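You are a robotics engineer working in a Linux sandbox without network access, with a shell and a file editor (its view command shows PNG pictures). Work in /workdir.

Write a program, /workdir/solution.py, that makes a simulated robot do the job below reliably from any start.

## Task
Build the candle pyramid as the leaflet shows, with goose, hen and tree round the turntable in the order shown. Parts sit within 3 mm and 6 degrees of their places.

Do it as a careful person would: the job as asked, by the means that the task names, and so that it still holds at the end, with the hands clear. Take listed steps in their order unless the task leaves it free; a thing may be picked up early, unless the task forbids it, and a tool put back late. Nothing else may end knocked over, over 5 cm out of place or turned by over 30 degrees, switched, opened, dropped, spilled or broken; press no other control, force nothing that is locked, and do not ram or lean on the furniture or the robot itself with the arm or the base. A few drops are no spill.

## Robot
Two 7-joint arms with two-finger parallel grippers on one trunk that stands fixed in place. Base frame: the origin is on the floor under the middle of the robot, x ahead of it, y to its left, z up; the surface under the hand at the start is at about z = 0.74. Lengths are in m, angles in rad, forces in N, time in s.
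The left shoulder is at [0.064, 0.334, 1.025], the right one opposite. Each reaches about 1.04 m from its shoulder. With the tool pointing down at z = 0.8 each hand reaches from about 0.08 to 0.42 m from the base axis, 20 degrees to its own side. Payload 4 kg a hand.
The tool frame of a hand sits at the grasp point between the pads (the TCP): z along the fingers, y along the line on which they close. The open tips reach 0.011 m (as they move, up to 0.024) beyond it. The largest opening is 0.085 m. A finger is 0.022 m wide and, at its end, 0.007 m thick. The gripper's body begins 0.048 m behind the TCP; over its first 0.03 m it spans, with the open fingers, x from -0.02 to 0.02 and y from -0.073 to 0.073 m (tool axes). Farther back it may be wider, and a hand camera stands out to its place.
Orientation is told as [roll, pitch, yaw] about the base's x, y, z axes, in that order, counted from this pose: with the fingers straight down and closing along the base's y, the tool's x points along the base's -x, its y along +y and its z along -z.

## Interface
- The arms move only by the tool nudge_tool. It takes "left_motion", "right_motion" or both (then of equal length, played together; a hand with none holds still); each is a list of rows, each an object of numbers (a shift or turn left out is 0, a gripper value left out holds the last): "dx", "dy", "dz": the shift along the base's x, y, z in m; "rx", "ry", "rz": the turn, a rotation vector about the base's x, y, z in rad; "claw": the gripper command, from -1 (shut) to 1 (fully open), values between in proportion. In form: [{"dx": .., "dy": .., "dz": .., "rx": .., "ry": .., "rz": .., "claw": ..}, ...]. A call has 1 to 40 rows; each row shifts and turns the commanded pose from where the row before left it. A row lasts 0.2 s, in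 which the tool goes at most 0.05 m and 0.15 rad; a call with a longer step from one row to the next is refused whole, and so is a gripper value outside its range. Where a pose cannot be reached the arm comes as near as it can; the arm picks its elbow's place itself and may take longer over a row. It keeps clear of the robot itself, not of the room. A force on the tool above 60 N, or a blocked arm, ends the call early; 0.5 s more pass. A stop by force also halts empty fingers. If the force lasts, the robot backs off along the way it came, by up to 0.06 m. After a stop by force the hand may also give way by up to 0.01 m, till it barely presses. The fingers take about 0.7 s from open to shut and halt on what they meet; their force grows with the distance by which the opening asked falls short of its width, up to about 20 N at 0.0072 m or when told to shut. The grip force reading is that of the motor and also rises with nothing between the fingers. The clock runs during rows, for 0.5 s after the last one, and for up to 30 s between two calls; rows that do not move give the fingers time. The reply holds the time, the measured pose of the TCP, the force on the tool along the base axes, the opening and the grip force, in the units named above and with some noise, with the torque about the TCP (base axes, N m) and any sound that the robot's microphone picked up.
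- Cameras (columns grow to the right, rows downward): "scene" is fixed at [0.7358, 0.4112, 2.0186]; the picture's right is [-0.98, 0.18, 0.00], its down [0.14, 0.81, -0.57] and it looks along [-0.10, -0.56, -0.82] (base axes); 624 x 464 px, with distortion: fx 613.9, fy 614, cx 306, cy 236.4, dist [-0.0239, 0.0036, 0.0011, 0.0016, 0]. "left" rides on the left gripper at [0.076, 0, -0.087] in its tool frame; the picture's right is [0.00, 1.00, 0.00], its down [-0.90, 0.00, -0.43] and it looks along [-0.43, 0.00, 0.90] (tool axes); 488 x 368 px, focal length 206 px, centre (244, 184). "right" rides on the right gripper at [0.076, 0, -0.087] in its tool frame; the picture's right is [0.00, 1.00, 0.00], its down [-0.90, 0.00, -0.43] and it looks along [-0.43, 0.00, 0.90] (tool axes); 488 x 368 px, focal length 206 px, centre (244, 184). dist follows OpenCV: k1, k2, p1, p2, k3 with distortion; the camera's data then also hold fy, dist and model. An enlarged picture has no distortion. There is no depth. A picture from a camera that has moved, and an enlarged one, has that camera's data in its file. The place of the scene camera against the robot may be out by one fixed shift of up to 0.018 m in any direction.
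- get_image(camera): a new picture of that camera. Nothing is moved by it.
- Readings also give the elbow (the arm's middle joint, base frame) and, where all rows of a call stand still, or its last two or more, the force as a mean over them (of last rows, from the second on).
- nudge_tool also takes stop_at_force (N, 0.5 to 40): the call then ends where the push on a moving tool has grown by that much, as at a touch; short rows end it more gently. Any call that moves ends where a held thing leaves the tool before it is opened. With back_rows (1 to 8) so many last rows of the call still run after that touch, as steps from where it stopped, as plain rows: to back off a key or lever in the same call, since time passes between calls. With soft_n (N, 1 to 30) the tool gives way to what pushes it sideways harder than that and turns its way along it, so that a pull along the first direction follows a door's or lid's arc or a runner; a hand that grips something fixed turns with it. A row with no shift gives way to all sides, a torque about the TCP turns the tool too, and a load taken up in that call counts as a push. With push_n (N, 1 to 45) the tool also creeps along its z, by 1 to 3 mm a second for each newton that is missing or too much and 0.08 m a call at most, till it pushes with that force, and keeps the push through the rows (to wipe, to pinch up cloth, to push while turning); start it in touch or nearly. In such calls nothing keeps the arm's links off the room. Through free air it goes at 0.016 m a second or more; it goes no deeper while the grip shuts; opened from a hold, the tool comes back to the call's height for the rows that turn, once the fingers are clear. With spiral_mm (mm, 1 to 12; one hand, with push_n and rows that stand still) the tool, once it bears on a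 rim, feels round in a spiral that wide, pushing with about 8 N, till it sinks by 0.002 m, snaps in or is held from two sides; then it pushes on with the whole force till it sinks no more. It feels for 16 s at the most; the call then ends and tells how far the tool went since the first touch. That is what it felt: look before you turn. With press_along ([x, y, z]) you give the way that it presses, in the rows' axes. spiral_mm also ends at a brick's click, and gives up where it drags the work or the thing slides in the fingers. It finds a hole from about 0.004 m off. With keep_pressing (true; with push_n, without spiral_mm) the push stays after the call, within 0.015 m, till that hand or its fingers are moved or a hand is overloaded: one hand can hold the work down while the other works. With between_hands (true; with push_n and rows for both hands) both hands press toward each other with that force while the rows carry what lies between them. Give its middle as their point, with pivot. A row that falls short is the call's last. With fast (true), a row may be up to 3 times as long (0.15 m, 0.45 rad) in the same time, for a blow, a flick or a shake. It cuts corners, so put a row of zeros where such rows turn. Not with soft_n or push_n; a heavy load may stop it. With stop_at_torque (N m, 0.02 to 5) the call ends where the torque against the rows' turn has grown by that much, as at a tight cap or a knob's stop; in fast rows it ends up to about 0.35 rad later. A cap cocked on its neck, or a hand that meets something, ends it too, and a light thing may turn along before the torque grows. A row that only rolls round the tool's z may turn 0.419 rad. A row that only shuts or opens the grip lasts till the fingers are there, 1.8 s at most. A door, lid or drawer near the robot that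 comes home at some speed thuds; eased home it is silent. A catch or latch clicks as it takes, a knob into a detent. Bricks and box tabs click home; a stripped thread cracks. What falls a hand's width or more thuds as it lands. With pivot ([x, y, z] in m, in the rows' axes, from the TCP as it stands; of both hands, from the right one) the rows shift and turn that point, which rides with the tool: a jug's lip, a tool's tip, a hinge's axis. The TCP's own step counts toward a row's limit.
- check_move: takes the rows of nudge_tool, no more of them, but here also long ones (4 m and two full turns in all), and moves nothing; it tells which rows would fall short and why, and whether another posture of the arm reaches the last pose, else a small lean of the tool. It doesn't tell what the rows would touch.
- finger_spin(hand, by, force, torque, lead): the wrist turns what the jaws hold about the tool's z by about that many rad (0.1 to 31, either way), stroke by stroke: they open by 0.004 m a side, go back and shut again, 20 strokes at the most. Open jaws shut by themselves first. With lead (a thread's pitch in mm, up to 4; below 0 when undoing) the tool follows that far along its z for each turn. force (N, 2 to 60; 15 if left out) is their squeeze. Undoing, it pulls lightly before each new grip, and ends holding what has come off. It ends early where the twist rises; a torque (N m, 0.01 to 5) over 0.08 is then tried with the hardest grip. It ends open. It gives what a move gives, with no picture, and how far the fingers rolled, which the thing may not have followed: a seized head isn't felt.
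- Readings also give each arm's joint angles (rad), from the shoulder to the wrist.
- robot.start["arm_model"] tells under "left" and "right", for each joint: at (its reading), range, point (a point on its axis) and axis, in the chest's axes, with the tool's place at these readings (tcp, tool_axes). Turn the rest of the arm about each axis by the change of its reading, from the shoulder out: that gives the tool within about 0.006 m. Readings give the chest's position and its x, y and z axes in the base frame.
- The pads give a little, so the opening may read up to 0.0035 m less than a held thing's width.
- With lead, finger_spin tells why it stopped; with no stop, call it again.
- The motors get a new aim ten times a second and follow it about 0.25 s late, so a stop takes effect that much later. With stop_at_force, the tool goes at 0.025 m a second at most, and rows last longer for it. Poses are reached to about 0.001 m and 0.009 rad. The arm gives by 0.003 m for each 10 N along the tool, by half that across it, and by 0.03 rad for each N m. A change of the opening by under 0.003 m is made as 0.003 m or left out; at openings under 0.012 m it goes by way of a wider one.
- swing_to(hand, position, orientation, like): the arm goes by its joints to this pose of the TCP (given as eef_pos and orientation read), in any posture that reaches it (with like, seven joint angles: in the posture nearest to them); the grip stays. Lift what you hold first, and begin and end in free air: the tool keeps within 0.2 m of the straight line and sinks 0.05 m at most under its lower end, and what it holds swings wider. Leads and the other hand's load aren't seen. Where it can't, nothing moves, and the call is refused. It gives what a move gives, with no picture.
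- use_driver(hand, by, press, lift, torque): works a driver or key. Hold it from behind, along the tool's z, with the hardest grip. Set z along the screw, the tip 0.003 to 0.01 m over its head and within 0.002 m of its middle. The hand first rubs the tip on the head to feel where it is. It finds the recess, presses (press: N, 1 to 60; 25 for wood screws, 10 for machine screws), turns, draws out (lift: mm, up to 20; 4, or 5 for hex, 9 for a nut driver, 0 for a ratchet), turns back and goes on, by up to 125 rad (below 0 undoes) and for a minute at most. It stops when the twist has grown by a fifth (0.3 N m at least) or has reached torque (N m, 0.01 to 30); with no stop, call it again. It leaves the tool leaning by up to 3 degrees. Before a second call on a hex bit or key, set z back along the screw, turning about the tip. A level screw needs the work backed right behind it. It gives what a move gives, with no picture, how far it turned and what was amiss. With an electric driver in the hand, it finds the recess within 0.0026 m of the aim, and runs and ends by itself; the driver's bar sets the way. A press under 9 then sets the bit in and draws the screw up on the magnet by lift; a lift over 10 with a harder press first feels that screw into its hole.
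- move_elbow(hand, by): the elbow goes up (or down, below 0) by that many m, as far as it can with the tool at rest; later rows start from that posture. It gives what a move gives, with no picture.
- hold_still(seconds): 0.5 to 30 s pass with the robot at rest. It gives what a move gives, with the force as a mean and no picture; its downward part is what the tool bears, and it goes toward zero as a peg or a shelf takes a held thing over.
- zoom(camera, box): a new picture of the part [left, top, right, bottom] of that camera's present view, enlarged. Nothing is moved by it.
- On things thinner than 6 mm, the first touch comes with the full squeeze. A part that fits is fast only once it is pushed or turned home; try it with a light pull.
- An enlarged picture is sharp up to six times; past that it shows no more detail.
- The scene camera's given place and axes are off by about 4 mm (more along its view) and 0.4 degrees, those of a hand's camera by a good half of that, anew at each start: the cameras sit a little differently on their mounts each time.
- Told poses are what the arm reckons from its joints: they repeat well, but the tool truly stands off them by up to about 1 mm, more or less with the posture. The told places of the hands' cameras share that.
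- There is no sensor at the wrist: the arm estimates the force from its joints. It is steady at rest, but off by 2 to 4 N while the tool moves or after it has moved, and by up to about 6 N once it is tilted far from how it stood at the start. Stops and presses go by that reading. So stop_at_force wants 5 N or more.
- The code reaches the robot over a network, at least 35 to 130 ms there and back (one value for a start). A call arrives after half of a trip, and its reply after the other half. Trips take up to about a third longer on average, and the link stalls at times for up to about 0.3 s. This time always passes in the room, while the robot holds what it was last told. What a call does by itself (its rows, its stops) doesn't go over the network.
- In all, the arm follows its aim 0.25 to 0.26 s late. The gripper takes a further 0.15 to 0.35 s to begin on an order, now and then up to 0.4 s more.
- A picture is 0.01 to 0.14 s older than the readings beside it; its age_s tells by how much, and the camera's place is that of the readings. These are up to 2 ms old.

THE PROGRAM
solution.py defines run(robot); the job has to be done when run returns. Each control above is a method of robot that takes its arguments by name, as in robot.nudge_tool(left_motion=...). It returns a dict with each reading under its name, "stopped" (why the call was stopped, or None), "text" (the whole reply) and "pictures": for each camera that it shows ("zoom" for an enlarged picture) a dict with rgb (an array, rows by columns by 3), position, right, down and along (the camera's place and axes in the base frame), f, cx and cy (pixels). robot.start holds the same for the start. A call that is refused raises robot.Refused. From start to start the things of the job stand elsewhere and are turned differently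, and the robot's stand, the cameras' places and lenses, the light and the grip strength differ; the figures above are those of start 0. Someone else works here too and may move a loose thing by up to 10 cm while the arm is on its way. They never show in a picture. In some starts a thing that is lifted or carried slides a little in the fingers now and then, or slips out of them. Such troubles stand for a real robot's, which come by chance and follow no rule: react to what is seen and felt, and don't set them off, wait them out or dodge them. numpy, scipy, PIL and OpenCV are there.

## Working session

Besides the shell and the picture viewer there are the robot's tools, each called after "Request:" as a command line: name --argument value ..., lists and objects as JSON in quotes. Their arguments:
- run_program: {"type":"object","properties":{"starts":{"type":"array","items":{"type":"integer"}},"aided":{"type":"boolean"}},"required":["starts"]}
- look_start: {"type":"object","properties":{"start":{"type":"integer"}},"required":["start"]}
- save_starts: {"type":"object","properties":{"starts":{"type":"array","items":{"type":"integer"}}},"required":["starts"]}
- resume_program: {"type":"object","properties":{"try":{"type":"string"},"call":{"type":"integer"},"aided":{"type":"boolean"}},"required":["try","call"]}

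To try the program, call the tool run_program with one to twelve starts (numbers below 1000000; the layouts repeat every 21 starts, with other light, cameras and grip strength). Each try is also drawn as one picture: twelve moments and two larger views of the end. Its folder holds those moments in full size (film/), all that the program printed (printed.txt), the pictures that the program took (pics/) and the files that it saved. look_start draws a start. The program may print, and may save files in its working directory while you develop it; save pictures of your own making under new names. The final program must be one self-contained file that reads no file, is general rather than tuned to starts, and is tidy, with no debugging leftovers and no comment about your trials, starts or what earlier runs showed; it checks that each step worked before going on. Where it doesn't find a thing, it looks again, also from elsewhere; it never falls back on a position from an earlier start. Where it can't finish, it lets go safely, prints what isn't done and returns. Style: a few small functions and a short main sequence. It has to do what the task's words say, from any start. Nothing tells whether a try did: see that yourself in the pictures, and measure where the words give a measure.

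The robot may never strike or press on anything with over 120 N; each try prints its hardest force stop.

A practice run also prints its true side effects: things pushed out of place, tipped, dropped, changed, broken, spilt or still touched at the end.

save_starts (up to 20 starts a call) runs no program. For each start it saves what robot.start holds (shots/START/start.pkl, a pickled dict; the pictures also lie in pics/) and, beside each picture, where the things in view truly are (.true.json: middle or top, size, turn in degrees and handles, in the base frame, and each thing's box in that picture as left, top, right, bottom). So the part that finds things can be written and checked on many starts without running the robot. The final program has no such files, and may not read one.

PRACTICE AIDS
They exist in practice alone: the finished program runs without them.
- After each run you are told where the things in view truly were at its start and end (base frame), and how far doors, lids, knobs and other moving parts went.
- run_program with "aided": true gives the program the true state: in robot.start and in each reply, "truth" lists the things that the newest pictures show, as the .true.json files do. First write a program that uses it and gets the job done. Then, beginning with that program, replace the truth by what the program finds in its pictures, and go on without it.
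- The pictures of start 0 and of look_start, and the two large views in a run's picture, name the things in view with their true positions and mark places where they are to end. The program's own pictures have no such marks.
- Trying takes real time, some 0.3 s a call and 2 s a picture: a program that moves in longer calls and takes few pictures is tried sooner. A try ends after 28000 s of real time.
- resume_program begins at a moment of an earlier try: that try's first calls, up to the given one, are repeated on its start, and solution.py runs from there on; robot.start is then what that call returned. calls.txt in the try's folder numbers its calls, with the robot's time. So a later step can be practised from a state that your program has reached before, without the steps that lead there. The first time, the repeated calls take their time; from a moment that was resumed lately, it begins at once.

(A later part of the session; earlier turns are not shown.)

```bash
cd /workdir; cat src/d_*.py src/e_*.py
```

```text
# ---------------------------------------------------------------- pictures

class Camera:
    """A camera with the correction to its told pose, as far as that is known."""

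    def __init__(self, name, shift, turn):
        self.name, self.fix = name, np.eye(4)
        self.spread = np.repeat([shift, turn], 3)


class View:
    """One picture, with its camera's pose and the robot's own parts that stand in it."""

    def __init__(self, picture, camera, body=None, enlarged=False):
        self.rgb, self.camera, self.body, self.enlarged = picture["rgb"], camera, body, enlarged
        axes = np.array([picture[k] for k in ("right", "down", "along")]).T
        self.told = pose(picture["position"], axes=Rotation.from_matrix(axes).as_matrix())
        self.f, self.centre = picture["f"], np.array([picture["cx"], picture["cy"]]) - PIXEL_ORIGIN
        self.size = np.array(self.rgb.shape[1::-1])
        self.slip, self.cache = np.eye(4), {}

    @property
    def T(self):
        return self.slip @ self.told @ self.camera.fix

    def project(self, points):
        T = self.T
        local = (points - T[:3, 3]) @ T[:3, :3]
        depth = np.maximum(local[..., 2], 1e-3)
        return local[..., :2] / depth[..., None] * self.f + self.centre, depth

    def shows(self, pixels, border=2):
        return ((pixels > border) & (pixels < self.size - 1 - border)).all(-1)

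    def smooth(self, sigma):
        """Log colour, blurred by about sigma pixels."""
        level = max(0, round(2 * np.log2(sigma / 0.8)))
        if level not in self.cache:
            image = cv2.GaussianBlur(self.rgb.astype(np.float32), (0, 0), 0.8 * 2 ** (level / 2))
            self.cache[level] = np.log(image + 90)
        return self.cache[level]


def sample(image, pixels):
    flat = np.asarray(pixels, np.float32).reshape(-1, 2)
    padded = np.zeros(((len(flat) + 511) // 512 * 512, 2), np.float32)
    padded[:len(flat)] = flat
    values = cv2.remap(image, padded.reshape(-1, 512, 2), None, cv2.INTER_LINEAR, borderMode=cv2.BORDER_REPLICATE)
    return values.reshape((-1,) + image.shape[2:])[:len(flat)].reshape(pixels.shape[:-1] + image.shape[2:])


def in_sight(eye, points, things, body):
    """Which points can be seen from the eye, past these things and the robot's hands and links."""
    hands, middles, radii = body
    reach, rays = norm(points - eye), unit(points - eye)
    shapes = [(t.shape, t.T) for t in things] + hands
    bounds = np.array([np.r_[T[:3, :3] @ shape.middle + T[:3, 3], shape.radius] for shape, T in shapes])
    middles, radii = np.vstack([bounds[:, :3], middles]) - eye, np.r_[bounds[:, 3], radii]
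    along = np.clip(rays @ middles.T, 0, reach[:, None])
    crossed = (middles ** 2).sum(1) - 2 * along * (rays @ middles.T) + along ** 2 < radii ** 2
    outside = norm(middles) > radii + 0.01
    seen = ~(crossed & outside)[:, len(shapes):].any(1)
    for (shape, T), near in zip(shapes, crossed.T):
        if (near := near & seen).any():
            back = inv(T)
            seen[near] = ~shape.hides(apply(back, points[near]), apply(back, eye[None])[0])
    return seen


def contour(thing, view, others=(), count=300):
    """Visible points and directions of a thing's outline and sharp edges, in its own frame."""
    edges = thing.shape.edges
    to_eye = unit(apply(inv(thing.T), view.T[None, :3, 3]) - edges[:, :3])
    left, right = (edges[:, 6:9] * to_eye).sum(1), (edges[:, 9:12] * to_eye).sum(1)
    edges = edges[((left > 0) != (right > 0)) | ((edges[:, 12] > 0) & (np.maximum(left, right) > 0.1))]
    edges = edges[view.shows(view.project(apply(thing.T, edges[:, :3]))[0], 3)]
    if len(edges):
        length = np.cumsum(edges[:, 13])
        edges = edges[np.unique(np.searchsorted(length, np.linspace(0, length[-1], 2 * count, endpoint=False)))]
        edges = edges[in_sight(view.T[:3, 3], apply(thing.T, edges[:, :3]), dict.fromkeys([thing, *others]), view.body)]
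    return edges[:, :6]


def edge_normals(view, points, directions):
    """Pixels of edge points, the edges' normals in the picture and the pixels' change per metre."""
    pixels, depth = view.project(points)
    run = unit(view.project(points + MM * directions)[0] - pixels)
    normals = np.stack([-run[..., 1], run[..., 0]], -1)
    lean = -(normals * (pixels - view.centre)).sum(-1, keepdims=True)
    return pixels, normals, np.concatenate([normals * view.f, lean], -1) / depth[..., None] @ view.T[:3, :3].T


def find_edges(view, pixels, normals, reach):
    """Offsets and strengths of the three best colour edges within reach pixels along each normal."""
    step = max(0.7, reach / 12)
    offsets = np.arange(-14, 15) * step
    run = normals[:, ::-1] * [1, -1]
    line = pixels[:, None] + offsets[:, None] * normals[:, None]
    profile = sum(sample(view.smooth(step), line + k * step * run[:, None]) for k in (-3, -1.5, 0, 1.5, 3)) / 5
    change = profile[:, 2:] - profile[:, :-2]
    slope = np.hypot(change.mean(2), 2 * change.std(2))
    before, here, after = slope[:, :-2], slope[:, 1:-1], slope[:, 2:]
    peaks = np.where((here >= before) & (here > after) & (here > EDGE_FLOOR), here, 0)
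    where = offsets[2:-2] + step * (before - after) / (2 * np.minimum(before - 2 * here + after, -1e-9))
    best = np.argsort(-peaks / (1 + (offsets[2:-2] / reach) ** 2), 1)[:, :3]
    return np.take_along_axis(where, best, 1), np.take_along_axis(peaks, best, 1)


# ---------------------------------------------------------------- fitting shapes to pictures

class Thing:
    """A thing in the room and what is believed of its pose."""

    def __init__(self, kind, T, seat=None):
        self.kind, self.shape, self.T = kind, SHAPES[kind], np.array(T)
        self.seat, self.match, self.score, self.failures = seat, 0.0, 0.0, 0


def twist_rows(points, pull, origin):
    return np.c_[pull, np.cross(points - origin, pull)]


def fit(things, views, spreads, others=(), reach=4 * MM, calibrate=False):
    """Move the things till their edges lie on the pictures' edges, and return the poses' standard errors.

    A spread tells how far a pose may be out (three shifts, three turns, base axes). Where several
    views are given each may slip a little, and with calibrate their cameras are corrected too.
    """
    cameras = list(dict.fromkeys(v.camera for v in views)) if calibrate else []
    slipping = views if len(views) > 1 else []
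    items = list(things) + cameras + slipping
    column = {id(item): slice(6 * k, 6 * k + 6) for k, item in enumerate(items)}
    prior = np.concatenate(list(spreads) + [c.spread for c in cameras] + [VIEW_SLIP] * len(slipping)) ** -2.0
    total, information = np.zeros(len(prior)), np.diag(prior)
    for view in views:
        view.slip = np.eye(4)
    for stage in np.geomspace(reach, 0.7 * MM, 2 + max(1, int(2 * np.log2(reach / MM)))):
        rows, offsets, strengths, scales = [], [], [], []
        for thing, view in itertools.product(things, views):
            edges = contour(thing, view, list(things) + list(others), 150 if stage > 1.5 * MM else 300)
            if len(edges) < 5:
                continue
            points = apply(thing.T, edges[:, :3])
            pixels, normals, pull = edge_normals(view, points, edges[:, 3:] @ thing.T[:3, :3].T)
            span = max(3.0, stage * np.median(norm(pull)))
            J, eye = np.zeros((len(points), len(prior))), view.T
            J[:, column[id(thing)]] = twist_rows(points, pull, thing.T[:3, 3])
            if slipping:
                J[:, column[id(view)]] = -twist_rows(points, pull, eye[:3, 3])
            if calibrate:
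                J[:, column[id(view.camera)]] = -twist_rows(points, pull, eye[:3, 3]) @ np.kron(np.eye(2), eye[:3, :3])
            offset, strength = find_edges(view, pixels, normals, span)
            rows.append(J), offsets.append(offset), strengths.append(strength), scales.append(np.full(len(J), span))
        if not rows:
            break
        J, offsets, strengths, scales = map(np.concatenate, (rows, offsets, strengths, scales))
        step, information = robust_step(J, offsets, strengths, scales, prior, total)
        total += step
        for thing in things:
            thing.T = moved(thing.T, step[column[id(thing)]])
        for view in slipping:
            view.slip = moved(view.T, step[column[id(view)]]) @ inv(view.T) @ view.slip
        for camera in cameras:
            camera.fix = camera.fix @ moved(np.eye(4), step[column[id(camera)]])
    for thing in things:
        thing.match = match(thing, views, list(things) + list(others))[0]
    for view in views:
        view.slip = np.eye(4)
    return np.sqrt(np.diag(np.linalg.inv(information)))[:6 * len(things)].reshape(-1, 6)


def robust_step(J, offsets, strengths, scales, prior, total):
    """Least squares in which each point follows its likeliest edge and strays count for little."""
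    step = np.zeros(len(prior))
    trust = strengths / (strengths + 3 * EDGE_FLOOR)
    for width in (0.6, 0.5, 0.4, 0.3, 0.25, 0.2):
        errors = (offsets - (J @ step)[:, None]) / (width * scales[:, None])
        weights = trust / (1 + errors ** 2) ** 2
        pick = np.arange(len(J)), weights.argmax(1)
        weight = weights[pick] / (2 * width * scales) ** 2
        information = (J.T * weight) @ J + np.diag(prior)
        step = np.linalg.solve(information, J.T @ (weight * offsets[pick]) - prior * total)
    return step, information


def match(thing, views, others=(), slack=0.35 * MM):
    """The shares of a thing's visible edges that the pictures bear out and belie; both are low if few are seen."""
    hits = [np.zeros(0, bool)]
    for view in views:
        edges = contour(thing, view, others)
        if len(edges):
            pixels, normals, pull = edge_normals(view, apply(thing.T, edges[:, :3]), edges[:, 3:] @ thing.T[:3, :3].T)
            span = max(1.0, slack * np.median(norm(pull)))
            offsets, strengths = find_edges(view, pixels, normals, 3 * span)
            hits.append(((abs(offsets) < span) & (strengths > 1.5 * EDGE_FLOOR)).any(1))
    hits = np.concatenate(hits)
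    return hits.sum() / (len(hits) + 12), (~hits).sum() / (len(hits) + 12)
```

```bash
cd /workdir; cat src/f_*.py
```

```text
# ---------------------------------------------------------------- finding things

# Which way is up, in a part's own frame, when it lies at rest. Whatever is not listed stands flat.
BIRD_RESTS = (Z, Z, Y, -Y, (1, 0, 0.15), (-0.6, 0, -0.1))
RESTS = {"turntable": (Z, (0.31, 0, 0.95), (0.95, 0, -0.33)), "yoke": (Z,), "column": (X, Z), "candle": (X, Z),
         "hub": (Z, Z, X, (0.67, 0, -0.74)), "tree": (Z, X), "goose": BIRD_RESTS, "hen": BIRD_RESTS,
         "vane": ((0, -0.91, 0.42), (0.14, -0.99, 0.06), (-0.19, -0.6, 0.78), (-0.08, 0.53, -0.85), (0, 0.9, -0.3),
                  (0.25, -0.4, 0.88))}
TELLING = {"turntable": RED, "yoke": RED, "hub": RED, "hen": RED, "goose": GREEN, "tree": GREEN, "candle": YELLOW}
# A point (mm) and an axis about which half a turn leaves a thing looking much the same.
LOOKALIKES = {"rack": (20 * X, Z), "goose": (Z, Z), "hen": (Z, Z), "vane": (5 * Z, X), "column": (65 * Z, X),
              "candle": (37 * Z, X)}
WAYS = polar(np.sqrt(1 - np.linspace(-1, 1, 150) ** 2), 137.5 * np.arange(150), np.linspace(-1, 1, 150))
FLAT = np.array([5 * MM, 5 * MM, 0.3 * MM, 0.1 * DEG, 0.1 * DEG, 8 * DEG])
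FREE = np.repeat([5 * MM, 8 * DEG], 3)


def colour_maps(rgb):
    """How much each pixel looks like wood, red, green, yellow, white and the bare table (0 to 1)."""
    level = np.log(cv2.GaussianBlur(rgb.astype(np.float32), (0, 0), 0.9) + 8)
    u, v, light = level[..., 0] - level[..., 1], level[..., 1] - level[..., 2], level[..., 1]
    soft = lambda *margins: np.clip(0.5 + np.min(margins, 0) / 0.08, 0, 1)
    glaring = soft(2 * (light - 5.52), v + 0.05, 3 * (0.015 - u))
    return np.stack([np.maximum(soft(v - 1.3 * u - 0.025, v - 0.14, u + 0.1, light - 3.6), 0.8 * glaring),
                     soft((u - v - 0.24) / 2),
                     soft(-u - 0.16, v - 0.08),
                     soft(v - 0.55 - 0.4 * u, v - 1.3 * u - 0.2, u + 0.1, (light - 4.3) / 3),
                     soft(0.12 - abs(u), 0.27 - abs(v), v - 1.3 * u + 0.04, (light - 4.45) / 3),
                     soft(1.3 * u + 0.03 - v, v - 0.3 * u + 0.04, light - 3.3)], -1)


def shadow(view, shapes, balls=(), margin=1):
    """The pixels that these shapes (each with its pose) and balls cover."""
    mask = np.zeros(view.rgb.shape[:2], np.uint8)
    for shape, T in shapes:
        pixel, depth = view.project(apply(T, shape.middle[None])[0])
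        for solid in shape.solids if depth < 2 * shape.radius or view.shows(pixel, -2 * shape.radius * view.f / depth) else ():
            pixels, depth = view.project(apply(T, solid.corners))
            if depth.min() > 0.008:
                cv2.fillConvexPoly(mask, cv2.convexHull(np.round(pixels).astype(np.int32)), 1)
    for middle, radius in balls:
        pixel, depth = view.project(middle)
        if depth > radius + 0.02:
            cv2.circle(mask, np.round(pixel).astype(int).tolist(), int(1.1 * radius * view.f / depth), 1, -1)
    return cv2.dilate(mask, np.ones((2 * margin + 1,) * 2, np.uint8)) > 0


def votes_of(view, things, table):
    """Each pixel's vote on each colour: 100 for, -100 against, -1 on or behind what is known, 0 if it cannot tell."""
    if "votes" not in view.cache:
        maps, (hands, *balls) = colour_maps(view.rgb), view.body
        doubt = 0.6 * maps[..., :BARE].max(-1, keepdims=True) * (1 - maps)
        votes = np.round(50 * (2 * maps - 1 + doubt)).astype(np.int8) * 2 | 1
        votes[shadow(view, hands, zip(*balls), 4)] = 0
        view.cache["votes"] = votes
    votes = view.cache["votes"].copy()
    votes[shadow(view, [(t.shape, t.T) for t in things]) & (votes[..., 0] != 0)] = -1
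    votes[(votes > 0) & table.missed(view)[..., None]] = -1
    return np.pad(votes, ((1, 1), (1, 1), (0, 0)))


@functools.cache
def probes_of(kind, count=120):
    """Points on a kind's skin and in the air round it: places, colours and their weights as seen from each of WAYS."""
    shape = SHAPES[kind]
    skin = shape.skin[(shape.skin[:, 6] != OTHER) & (shape.skin[:, 5] > -0.9) | (kind == "vane")]
    chance = np.bincount(skin[:, 7].astype(int))[skin[:, 7].astype(int)] ** -0.3
    inner = skin[CHANCE.choice(len(skin), count, p=chance / chance.sum())]
    offset = 2.5 * MM + 0.04 * shape.radius
    air = CHANCE.choice(skin, 8000)[:, :3] + 2 * offset * unit(CHANCE.normal(size=(8000, 3)))
    far, nearest = cKDTree(shape.skin[:, :3]).query(air)
    outer, out = shape.skin[nearest], unit(air - shape.skin[nearest, :3])
    outer[:, :3] += offset * out
    outer = outer[(far > offset) & ~shape.contains(air) & (outer[:, 6] != OTHER) & (out[:, 2] > -0.9)][:count]
    seen = [np.maximum(inner[:, 3:6] @ way, 0) * ~shape.hides(inner[:, :3] + 0.3 * MM * inner[:, 3:6], way) for way in WAYS]
    beside = [~shape.hides(outer[:, :3] + unit(outer[:, :3] - way), way) for way in WAYS]
    return [(p[:, :3], p[:, 6].astype(np.int32), np.float32(w)) for p, w in ((inner, seen), (outer, beside))]


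class Table:
    """The table's top: its height and, once it has been seen, its outline."""

    def __init__(self):
        self.height, self.sides = TABLE, np.array([[0, 0, -9.0]])

    def margin(self, points):
        """How far points lie inside the outline."""
        return -(points[..., :2] @ self.sides[:, :2].T + self.sides[:, 2]).max(-1)

    def missed(self, view):
        """The pixels that look past the table's edge."""
        pixels = grid(*[np.linspace(0, size - 1, 60) for size in view.size[::-1]])[:, ::-1]
        rays = np.c_[(pixels - view.centre) / view.f, np.ones(len(pixels))] @ view.T[:3, :3].T
        ground = view.T[:3, 3] + rays * (view.T[2, 3] - self.height) / np.maximum(-rays[:, 2:], 1e-3)
        return cv2.resize(self.margin(ground).reshape(60, 60), view.size.tolist()) < 0

    def cells(self, centre, radius, step, heights):
        span = np.arange(-radius, radius, step)
        cells = grid(span, span, heights) + [*centre[:2], self.height]
        return cells[(norm(cells[:, :2] - centre[:2]) < radius) & (self.margin(cells) > -0.01)]

    def trace(self, evidence, centre):
        """Take as the outline the rectangle round this place that holds most bare top and least else."""
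        span, centre, best = np.arange(-90, 91), np.r_[centre[:2], self.height], -np.inf
        cells = grid(span, span, [0])
        bare = np.float32(evidence.at(centre + 0.01 * cells, BARE) - 0.22).reshape(181, 181)
        for turn in yawed(np.arange(0, 180, 2) * DEG):
            worth, ends = sample(bare, apply(turn, cells)[:, 1::-1] + 90).reshape(181, 181), [[60, 120]]
            for _ in range(4):
                worth = worth.T
                sums = np.cumsum(worth[:, slice(*ends[-1])].sum(1))
                ends.append([sums[:80].argmin(), 100 + sums[100:].argmax()])
            if (total := np.diff(sums[ends[-1]])[0]) > best:
                best, corners = total, apply(turn, grid(span[ends[-1]], span[ends[-2]], [0]))
        self.sides = ConvexHull((centre + 0.01 * corners)[:, :2]).equations


class Evidence:
    """What some pictures tell by their colours, apart from the things that are known already."""

    def __init__(self, views, things, table):
        self.views, self.things, self.table = views, things, table
        self.votes = [votes_of(view, things, table) for view in views]
        self.ground = np.full((800, 800), table.height)
        for thing in things:
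            if thing.kind in ("base", "stand", "rack"):
                points = apply(thing.T, thing.shape.skin[:, :3])
                np.maximum.at(self.ground, self.under(points), points[:, 2] - MM)

    @staticmethod
    def under(points):
        cells = (points[..., :2] / (4 * MM) + 400).astype(int).clip(0, 799)
        return cells[..., 0], cells[..., 1]

    def lift(self, kind, poses):
        """How far a kind in each of these poses hovers over the table and the holders."""
        hull = SHAPES[kind].hull
        points = apply(poses, np.vstack([hull[::len(hull) // 40 + 1], probes_of(kind)[0][0][:30]]))
        return (points[..., 2] - self.ground[self.under(points)]).min(1)

    def read(self, k, poses, points, colours):
        """The votes of one view on points, with their colours, that ride with each of these poses."""
        view, votes = self.views[k], self.votes[k]
        lens = np.array([[view.f, 0, view.centre[0] + 1.5], [0, view.f, view.centre[1] + 1.5], [0, 0, 1]])
        rows = (lens @ inv(view.T)[:3] @ poses).astype(np.float32).transpose(1, 0, 2)
        x, y, depth = rows @ np.c_[points, np.ones(len(points))].T.astype(np.float32)
        scale = 1 / np.maximum(depth, np.float32(MM))
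        x, y = ((v * scale).clip(0, size + 1).astype(np.int32) for v, size in zip((x, y), view.size.tolist()))
        return votes.ravel().take((y * votes.shape[1] + x) * votes.shape[2] + colours) * np.float32(0.01)

    def at(self, points, colour, least=-1):
        """The pictures' mean vote on a colour at these points; weak where few of them can tell."""
        votes = np.vstack([self.read(k, np.eye(4)[None], points, colour) for k in range(len(self.views))])
        return np.maximum(votes, least).sum(0) / ((votes != 0).sum(0) + 0.3 * len(self.views) ** 0.5)

    def score(self, kind, poses, count=None):
        """How well each pose of a kind fills out a patch of its colours, with none to spare (1 at best)."""
        sums = np.zeros((2, 2, len(poses)))
        middles = poses[:, :3, :3] @ SHAPES[kind].middle + poses[:, :3, 3]
        for k, view in enumerate(self.views):
            i = np.nonzero(view.shows(view.project(middles)[0], -20))[0]
            ways = (np.einsum("ij,ijk->ik", view.T[:3, 3] - middles[i], poses[i, :3, :3]) @ WAYS.T).argmax(1)
            for outer, (points, colours, weights) in enumerate(probes_of(kind) if len(i) else ()):
                votes = self.read(k, poses[i], points[:count], colours[:count])
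                weights = weights[ways, :count] * (votes != 0)
                sums[outer][:, i] += (weights * (np.maximum(votes, 0) if outer else votes)).mean(1), weights.mean(1)
        inside, outside = sums[:, 0] / (sums[:, 1] + [[0.06 * len(self.views) ** 0.5], [0.01]])
        return inside - 0.7 * outside


def guesses(kind, evidence, centre, radius, count=20000):
    """Random poses at rest or leaning, each with a point of its most telling colour where that colour is seen."""
    skin, colour, loose = SHAPES[kind].skin, TELLING.get(kind, WOOD), kind in RESTS
    step = max(4 * MM, radius / 110)
    cells = evidence.table.cells(centre, radius, step, np.arange(0.005, 0.055, 0.012))
    chance = evidence.at(cells, colour, 0) ** 4 + 1e-12
    cells = cells[CHANCE.choice(len(cells), count, p=chance / chance.sum())]
    ups = CHANCE.choice(unit(RESTS.get(kind, [Z])), count)
    ups = unit(ups + loose * CHANCE.normal(size=ups.shape) * CHANCE.choice([0.02, 0.1, 0.25], (count, 1)))
    poses = yawed(CHANCE.uniform(0, 2 * np.pi, count)) @ pose(turn=unit(np.cross(ups, Z)) * np.arccos(ups[:, 2:]))
    marks = CHANCE.choice(skin[skin[:, 6] == colour, :3], count)
    poses = pose(cells + CHANCE.uniform(-step, step, cells.shape) / 2) @ poses @ pose(-marks)
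    lift = evidence.lift(kind, poses)
    poses[:, 2, 3] -= np.where(CHANCE.random(count) < 0.3, np.minimum(lift, 0), lift)
    poses[:, 2, 3] = poses[:, 2, 3] if loose else evidence.table.height
    return poses


def distinct(kind, poses, scores, count, apart):
    """The best poses that lie at least so far apart."""
    marks, kept = apply(poses, probes_of(kind)[0][0][:25]), []
    for i in np.argsort(-scores)[:40 * count]:
        if len(kept) < count and all(norm(marks[i][:, None] - marks[k]).min(1).mean() > apart for k in kept):
            kept.append(i)
    return poses[kept]


def climb(kind, evidence, poses):
    """Let each pose climb to the best score near it by random steps; returns poses and scores."""
    middle, every, loose = SHAPES[kind].skin[:, :3].mean(0), np.arange(len(poses)), kind in RESTS
    freedom = np.repeat([1, 1 / SHAPES[kind].radius], 3) * (1 if loose else np.array([1, 1, 0, 0, 0, 1]))
    for size in np.geomspace(8 * MM, 1 * MM, 11):
        steps = CHANCE.normal(size=(len(poses), 30, 6)) * size * freedom * (CHANCE.random((len(poses), 30, 6)) < 0.6)
        steps[:, 0] = 0
        tries = moved((poses @ pose(middle))[:, None], steps) @ pose(-middle)
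        tries[:, -6:] = poses[:, None] @ yawed(CHANCE.uniform(0, 2 * np.pi, (len(poses), 6)))
        tries = tries.reshape(-1, 4, 4)
        lift = evidence.lift(kind, tries) * loose
        tries[:, 2, 3] -= np.minimum(lift, 0)
        scores = (evidence.score(kind, tries) - 2 * np.clip(lift, 0, 0.03)).reshape(len(poses), -1)
        poses = tries.reshape(len(poses), -1, 4, 4)[every, scores.argmax(1)]
    return poses, scores.max(1)


def edge_votes(view, poses, edges, blur=1.1):
    """How much of a change of colour lies along these edges of a thing in each of its poses."""
    pixels, normals, _ = edge_normals(view, apply(poses, edges[:, :3]), edges[:, 3:6] @ poses[:, :3, :3].transpose(0, 2, 1))
    sides = [sample(view.smooth(blur), pixels + 1.3 * k * blur * normals) for k in (1, -1)]
    change = norm(sides[0] - sides[1])
    return (change / (change + 0.1) * view.shows(pixels)).sum(1)


def shake(thing, views, others, spread):
    """Try random steps of about this spread, then smaller ones, for the pose whose edges lie best on the pictures'."""
    middle = pose(thing.shape.skin[:, :3].mean(0))
    for size in (1, 0.7, 0.5, 0.3):
        outlines = [(view, contour(thing, view, others, 35)) for view in views]
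        for _ in range(4):
            steps = CHANCE.normal(size=(100, 6)) * size * spread * (CHANCE.random((100, 6)) < 0.6)
            poses = np.vstack([[thing.T], moved(thing.T @ middle, steps) @ inv(middle)])
            votes = sum(edge_votes(view, poses, edges, max(1, 2 * MM * size * view.f / view.project(thing.T[:3, 3])[1]))
                        for view, edges in outlines if len(edges))
            thing.T = poses[np.argmax(votes)]


def best_spin(thing, views):
    """Turn a round thing about its z till the rims of its holes lie on edges in the pictures."""
    poses = thing.T @ yawed(np.arange(-60, 60, 2) * DEG)
    above = [view for view in views if (view.T[:3, 3] - thing.T[:3, 3]) @ thing.T[:3, 2] > 0]
    if above:
        thing.T = poses[sum(edge_votes(view, poses, thing.shape.rims) for view in above).argmax()]


def views_of(thing, views, count=5):
    """The views that show a thing best, no two of them from the same place."""
    points, chosen = apply(thing.T, probes_of(thing.kind)[0][0][:30]), {}
    for view in views:
        pixels, depth = view.project(points)
        shown = points[view.shows(pixels)]
        if len(shown) > 10:
            worth = in_sight(view.T[:3, 3], shown, [], view.body).sum() * min(view.f / depth.mean(), 1500) ** 0.5
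            place = tuple(view.told[:3, 3].round(2))
            chosen[place] = max(chosen.get(place, (0, None)), (worth, view), key=lambda c: c[0])
    return [view for worth, view in sorted(chosen.values(), key=lambda c: -c[0])[:count] if worth]


def judge(kind, poses, evidence):
    """Fit a thing to the edges from each of these poses; returns the one that the pictures bear out best."""
    best, spread = None, FREE if kind in RESTS else FLAT
    for T in poses:
        thing = Thing(kind, T)
        views = views_of(thing, evidence.views)
        shake(thing, views, evidence.things, spread * np.repeat([0.8, min(1.5, 0.05 / thing.shape.radius)], 3))
        fit([thing], views, [spread], evidence.things, 3 * MM)
        if kind in ("base", "turntable", "hub"):
            best_spin(thing, views)
            fit([thing], views, [spread], evidence.things, 3 * MM)
        thing.score = thing.match + 0.5 * evidence.score(kind, thing.T[None])[0]
        if not best or thing.score > best.score:
            best = thing
        if best.match > 0.85:
            break
    return best


def find(kind, evidence, centre, radius):
    """The likeliest thing of a kind within radius of a place, apart from the known things."""
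    poses = guesses(kind, evidence, centre, radius)
    poses = poses[np.argsort(-evidence.score(kind, poses, 40))[:2000]]
    poses, scores = climb(kind, evidence, distinct(kind, poses, evidence.score(kind, poses), 24, 3 * MM))
    good = scores > scores.max() - 0.15
    thing = judge(kind, distinct(kind, poses[good], scores[good], 6, 2 * MM), evidence)
    if kind in LOOKALIKES:
        middle, axis = LOOKALIKES[kind]
        flipped = judge(kind, [thing.T @ pose(middle * MM, np.pi * axis) @ pose(-middle * MM)], evidence)
        thing = max(thing, flipped, key=lambda t: t.score)
    return thing


def find_leaflet(evidence, centre):
    """The leaflet, by its foot: a white strip that faces the robot with bare table before and beside it."""
    span, step, centre = np.arange(-70, 71), 0.008, np.r_[centre[:2], evidence.table.height]
    white = (evidence.at(grid(span, span, [0]) * step + centre, WHITE)
             - evidence.at(grid(span, span, [0]) * step + centre, BARE)).reshape(len(span), -1)
    strip = grid((0.008, 0.03), np.linspace(-0.2, 0.2, 11), [0])
    bare = np.vstack([strip * [-1, 1, 1], grid((0.005, 0.02, 0.035), (-0.225, -0.245, 0.225, 0.245), [0])])
    places, best = grid(span[30:-30], span[30:-30], [0]), (-np.inf, None)
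    for turn in yawed(np.arctan2(centre[1], centre[0]) + np.arange(-75, 76, 2) * DEG):
        cells = [np.round(places[:, None] + apply(turn, p) / step).astype(int).clip(-70, 70) + 70 for p in (strip, bare)]
        inside, outside = (white[c[..., 0], c[..., 1]].mean(1) for c in cells)
        k = (inside - outside).argmax()
        best = max(best, (inside[k] - outside[k], pose(places[k] * step + centre) @ turn), key=lambda b: b[0])
    leaflet = Thing("leaflet", best[1])
    fit([leaflet], evidence.views, [FLAT * [1, 1, 1, 1, 1, 0.2]], evidence.things, 10 * MM)
    return leaflet
```

```bash
cd /workdir; cat src/g_*.py src/h_*.py
```

```text
# ---------------------------------------------------------------- the robot's body

TOOL_DOWN = np.diag([-1.0, 1.0, -1.0])
FULL_OPENING = 0.085
HAND_CAMERA = pose((0.076, 0, -0.087), axes=np.array([[0, -0.903, -0.4297], [1, 0, 0], [0, -0.4297, 0.903]]))
BALL = unit(np.random.default_rng(1).normal(size=(300, 3)))


def finger_tip(opening):
    """How far the finger tips reach beyond the TCP."""
    return np.sqrt(0.05715 ** 2 - (opening / 2 - 0.0049) ** 2) - 0.032


def link(start, end, radius, half_width):
    ends = np.vstack([polar(radius, np.arange(0, 360, 45))[:, :2] + at for at in (start, end)])
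    return [Solid([(x, y, z) for x in (-half_width, half_width) for y, z in ends], OTHER, 4)]


@functools.cache
def hand_shape(opening_mm):
    half, tip = opening_mm / 2, finger_tip(opening_mm * MM) / MM
    solids = block((-20, 20), (-19, 19), (-80, -48), OTHER, spacing=4)
    solids += block((-30, 30), (-42, 42), (-105, -74), OTHER, 8, spacing=6)
    for side in (np.array([1, 1]), np.array([-1, 1])):
        inner, outer = np.array([half + 7.8, tip - 44.6]), np.array([half + 25.7, tip - 51])
        elbow = np.array([54.5 + 7.6 * half / 42.5, -63 - 24 * half / 42.5])
        solids += block((-11, 11), sorted(side[0] * np.array([half, half + 7])), (tip - 37.5, tip), OTHER)
        solids += link(side * (half + 7, tip - 24), side * outer, 6, 13.5) + link(side * inner, side * outer, 6, 13.5)
        solids += link(side * (12.7, -76.6), side * inner, 6, 19.5) + link(side * outer, side * elbow, 6, 13.5)
        solids += link(side * (30.6, -83), side * elbow, 6, 10)
    return Shape(solids)


@functools.cache
def hand_points(opening_mm):
    """Places and radii of small balls on the hand's skin, close together at the finger tips."""
    shape = hand_shape(opening_mm)
    points = np.vstack([shape.corners, shape.skin[:, :3]])
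    size = np.select([points[:, 2] > 0.002, points[:, 2] > -0.04], [0.003, 0.005], 0.009)
    keep = np.unique(np.c_[np.round(points / size[:, None]), size], axis=0, return_index=True)[1]
    return points[keep], 0.7 * (size[keep] - 0.003)


def whole_mm(opening):
    return 2 * round(opening / (2 * MM))


WRIST_BALLS = np.array([[0, 0, -0.115, 0.043], [0, 0, -0.145, 0.046], [0, 0, -0.175, 0.046], [0, 0, -0.21, 0.046],
                        [0.08, 0, -0.1, 0.034], [0.05, 0, -0.115, 0.025],
                        [-0.055, 0.022, -0.165, 0.028], [-0.055, -0.022, -0.165, 0.028]])


class Arm:
    """One arm: its kinematics, its latest readings and what it holds."""

    def __init__(self, start, side):
        model, chest = start["arm_model"][side], np.array(start["chest position"])
        self.side, self.limits = side, np.array(model["range"])
        self.points, self.axes = np.array(model["point"]) + chest, unit(model["axis"])
        self.home = pose(model["tcp"] + chest, axes=Rotation.from_matrix(np.transpose(model["tool_axes"])).as_matrix())
        for j, angle in enumerate(model["at"]):
            back = pose(self.points[j], -angle * self.axes[j]) @ pose(-self.points[j])
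            self.points[j:], self.axes[j:] = apply(back, self.points[j:]), self.axes[j:] @ back[:3, :3].T
            self.home = back @ self.home
        self.shoulder = np.r_[self.points[0, :2], self.points[1, 2]]
        self.lengths = np.diff(np.r_[self.points[[1, 3, 5], 2], self.home[2, 3]])
        self.camera = Camera(side, 3 * MM, 0.3 * DEG)
        self.held, self.grip, self.width = None, np.eye(4), 0.0
        self.read(start)
        self.aim = self.T

    def read(self, reply):
        get = lambda name: np.array(reply[f"{self.side}_{name}"])
        self.T = pose(get("eef_pos"), axes=Rotation.from_euler("xyz", get("orientation")).as_matrix() @ TOOL_DOWN)
        self.q, self.opening, self.force = get("joint angles"), float(get("gripper_width")), get("force")
        if self.held:
            self.held.T = self.T @ self.grip

    def forward(self, q):
        """Tool poses, and the joints' places and axes, for a stack of postures."""
        R, shift, places, axes = np.eye(3), np.zeros((len(q), 3)), [], []
        for point, axis, angle in zip(self.points, self.axes, q.T[:, :, None, None]):
            places.append(R @ point + shift)
            K = np.cross(np.eye(3), axis)
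            R = R @ (np.eye(3) + np.sin(angle) * K + (1 - np.cos(angle)) * K @ K)
            axes.append(R @ axis)
            shift = places[-1] - R @ point
        return pose(shift, axes=R) @ self.home, np.stack(places, 1), np.stack(axes, 1)

    def follow(self, q, T):
        """The postures next to q that put the tool at T, and whether they do within the joints' ranges."""
        q = np.broadcast_to(q, np.broadcast_shapes(q.shape, T.shape[:-2] + (7,))).reshape(-1, 7)
        for _ in range(7):
            tool, places, axes = self.forward(q)
            error = gap(tool, T)
            J = np.concatenate([np.cross(axes, tool[:, None, :3, 3] - places), axes], 2)
            step = (J @ np.linalg.solve(J.transpose(0, 2, 1) @ J + 1e-5 * np.eye(6), error[..., None]))[..., 0]
            q = q + step / np.maximum(1, norm(step) / 0.4)[:, None]
        return q, (norm(error) < 5e-4) & (self.slack(q) > 0.06)

    def sweep(self, q, tools):
        """The postures that lead from q through these tool poses, or None."""
        way = [q]
        for T in tools:
            (q,), (ok,) = self.follow(q, T[None])
            if not ok or q[3] < 0.25 or abs(q - way[-1]).max() > 0.7:
                return None
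            way.append(q)
        return way

    def slack(self, q):
        return np.minimum(q - self.limits[:, 0], self.limits[:, 1] - q).min(-1)

    def postures(self, T):
        """Rough postures for a stack of tool poses, with what each costs (infinite: out of reach)."""
        upper, lower, hand = self.lengths
        reach = T[:, None, :3, 3] - hand * T[:, None, :3, 2] - self.shoulder
        bend = (norm(reach) ** 2 - upper ** 2 - lower ** 2) / (2 * upper * lower)
        elbow = np.arccos(np.clip(bend, -1, 1))
        lift = np.arctan2(lower * np.sin(elbow), upper + lower * bend)[..., None]
        swivel, out = np.linspace(-1.2, 1.2, 7), unit(reach)
        aside = unit(np.cross(Z, out))
        up = np.cos(swivel)[:, None] * np.cross(out, aside) + np.sin(swivel)[:, None] * aside
        z, y = np.cos(lift) * out + np.sin(lift) * up, np.cross(up, out)
        arm = np.stack([np.cross(y, z), y, z], -1)
        fore = arm @ pose(turn=elbow[..., None] * Y)[..., :3, :3]
        wrist = np.swapaxes(fore, -1, -2) @ T[:, None, :3, :3] @ self.home[:3, :3].T
        elbow = np.broadcast_to(elbow[..., None], z.shape[:2] + (1,))
        q = np.hstack([np.concatenate([zyz(arm, 1), elbow, zyz(wrist, k)], -1) for k in (1, -1)])
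        q *= np.sign(self.axes.sum(1))
        cost = (0.25 * np.tile(swivel, 2) ** 2 + 6 * np.maximum(0.4 - self.slack(q), 0)
                + 2 * np.maximum(0.35 - abs(q[..., 5]), 0) + 1.5 * np.maximum(0.6 - q[..., 3], 0))
        return q, np.where((self.slack(q) > 0.12) & (q[..., 3] > 0.25), cost, np.inf)

    def balls(self, q):
        """Middles and radii of balls that enclose the links and the wrist, for a stack of postures."""
        tool, places, _ = self.forward(q)
        runs = [(1, 3, 8), (3, 5, 7), (5, 6, 3)]
        middles = [places[:, a, None] + np.linspace(0.2 * (a == 1), 1, n, endpoint=False)[:, None]
                   * (places[:, b] - places[:, a])[:, None] for a, b, n in runs]
        radii = np.r_[np.repeat([0.065, 0.058, 0.055], [8, 7, 3]), WRIST_BALLS[:, 3]]
        return np.concatenate(middles + [apply(tool, WRIST_BALLS[:, :3])], 1), radii, tool

    def hand(self, opening=None):
        return hand_shape(whole_mm(self.opening if opening is None else opening))

    def cloud(self, q=None):
        """Points on the skin of the arm and its load."""
        middles, radii, tool = self.balls((self.q if q is None else q)[None])
        post = self.shoulder - np.outer(np.arange(0, 0.3, 0.04), Z)
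        balls = np.vstack([middles[0], post])[:, None] + np.r_[radii, [0.055] * len(post)][:, None, None] * BALL
        load = [apply(tool[0] @ self.grip, self.held.shape.skin[:, :3])] if self.held else []
        return np.vstack([balls.reshape(-1, 3), apply(tool[0], self.hand().skin[:, :3])] + load)


def body_of(arms, q=None):
    """The hands' shapes, and balls for the rest of the arms, as they stand now (or would in posture q)."""
    middles, radii, tools = zip(*[arm.balls((arm.q if q is None else q)[None]) for arm in arms])
    return [(arm.hand(), T[0]) for arm, T in zip(arms, tools)], np.hstack(middles)[0], 0.92 * np.hstack(radii)


def zyz(R, way):
    return np.stack([np.arctan2(way * R[..., 1, 2], way * R[..., 0, 2]), way * np.arccos(np.clip(R[..., 2, 2], -1, 1)),
                     np.arctan2(way * R[..., 2, 1], -way * R[..., 2, 0])], -1)


# ---------------------------------------------------------------- free space and paths

LEVERS = np.array([0.8, 0.8, 0.5, 0.6, 0.3, 0.33, 0.1])     # about how far a joint's turn of 1 rad takes the hand


class Space:
    """What an arm has to keep clear of: the table's top and a cloud of points."""

    def __init__(self, table, clouds):
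        self.table, self.tree = table, cKDTree(np.vstack(clouds), balanced_tree=False)

    def clearance(self, points, radii=0.0, limit=0.03):
        """The least room round each set of points (or balls), counted up to limit."""
        far = self.tree.query(points, distance_upper_bound=limit + np.max(radii))[0]
        return np.minimum((np.minimum(far, points[..., 2] - self.table) - radii).min(-1), limit)

    def between_fingers(self, tool, width):
        """Whether anything lies in the space that the fingers sweep as they shut to this width."""
        half = np.array([0.011, (width + GRIP_PLAY) / 2 + 0.007, 0.02])
        middle = tool @ pose((finger_tip(width) - half[2]) * Z)
        near = self.tree.data[self.tree.query_ball_point(middle[:3, 3], norm(half + 2 * MM))]
        return (abs(apply(inv(middle), near)) < half + 1.5 * MM).all(1).any()


class Body:
    """An arm with a given opening and load, thinned out for checking paths."""

    def __init__(self, arm, space, opening=None, load=None, table=None):
        self.arm, self.space, self.table = arm, space, table
        points = arm.hand(opening).skin[:, :3]
        if load is not None:
            points = np.vstack([points, load])
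        self.points = points[np.unique(np.round(points / 0.012), axis=0, return_index=True)[1]]

    def room(self, q, limit=0.03):
        middles, radii, tool = self.arm.balls(q)
        return np.minimum(self.space.clearance(middles, radii, limit),
                          self.space.clearance(apply(tool, self.points), 4 * MM, limit))

    def waypoints(self, ends):
        """Postures drawn back from either end, the same with the other end's wrist, and blends of them."""
        steps = [[0, 0, 0.04], [0, 0, 0.1], [0, 0, 0.18], [-0.05, 0, 0.04], [-0.1, 0, 0.1], [-0.15, 0, 0.2]]
        nodes = []
        for q, far, T in zip(ends, ends[::-1], self.arm.forward(ends)[0]):
            out = unit((T[:3, 3] - self.arm.shoulder) * [1, 1, 0])
            tools = np.vstack([pose(np.array(steps) @ [out, np.cross(Z, out), Z]) @ T, T @ pose(np.outer((-0.04, -0.1), Z))])
            drawn, ok = self.arm.follow(q, tools)
            drawn = np.vstack([drawn[ok], q - np.outer((0.2, 0.45, 0.8), np.eye(7)[1])])
            nodes += [drawn, np.where(np.arange(7) < 4, drawn, far)]
        nodes = np.vstack(nodes)
        a, b = CHANCE.choice(nodes, (2, 50))
        blends = a + CHANCE.random((50, 1)) * (b - a) + CHANCE.normal(size=a.shape) * CHANCE.uniform(0, 0.4, (50, 1))
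        return np.vstack([nodes, blends])

    def path(self, start, goal):
        """Postures that lead from start to goal by straight swings, or None; loads stay over the table if they can."""
        return self.table and self.route(start, goal, self.table) or self.route(start, goal, Table())

    def route(self, start, goal, table):
        ends, inside = np.array([start, goal]), lambda q: table.margin(self.arm.forward(q)[0][:, :3, 3])
        margins, brink = self.room(ends) - 2 * MM, min(0.11, *inside(ends)) - 0.01

        def free(q):
            need = np.minimum((margins + 0.04 * abs(q[:, None] - ends) @ LEVERS).min(1), TRAVEL_ROOM)
            return ((self.room(q) >= need) & (inside(q) > brink)
                    & (self.arm.slack(q) > min(0.1, *self.arm.slack(ends)) - 0.01))

        def passable(a, b):
            q = np.linspace(a, b, int(abs(b - a) @ LEVERS / 0.025) + 5)
            return all(free(q[k::4]).all() for k in (1, 3, 2, 0))

        if passable(start, goal):
            return [goal]
        nodes, known = ends, {(0, 1): False}
        for _ in range(3):
            fresh = self.waypoints(ends)[0 if nodes is ends else -50:]
            nodes = np.vstack([nodes, fresh[free(fresh)]])
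            cost = abs(nodes[:, None] - nodes).max(2) + 0.2 * norm(nodes[:, None] - nodes) + 0.5
            for _ in range(120):
                for (a, b), ok in known.items():
                    cost[a, b] = cost[b, a] = cost[a, b] if ok else np.inf
                total, before = dijkstra(cost, indices=0, return_predecessors=True)
                if np.isinf(total[1]):
                    break
                stops = [1]
                while stops[0]:
                    stops.insert(0, before[stops[0]])
                for edge in zip(stops, stops[1:]):
                    if not known.setdefault(edge, known.get(edge) or passable(*nodes[list(edge)])):
                        break
                else:
                    return list(nodes[stops[1:]])
        return None
```

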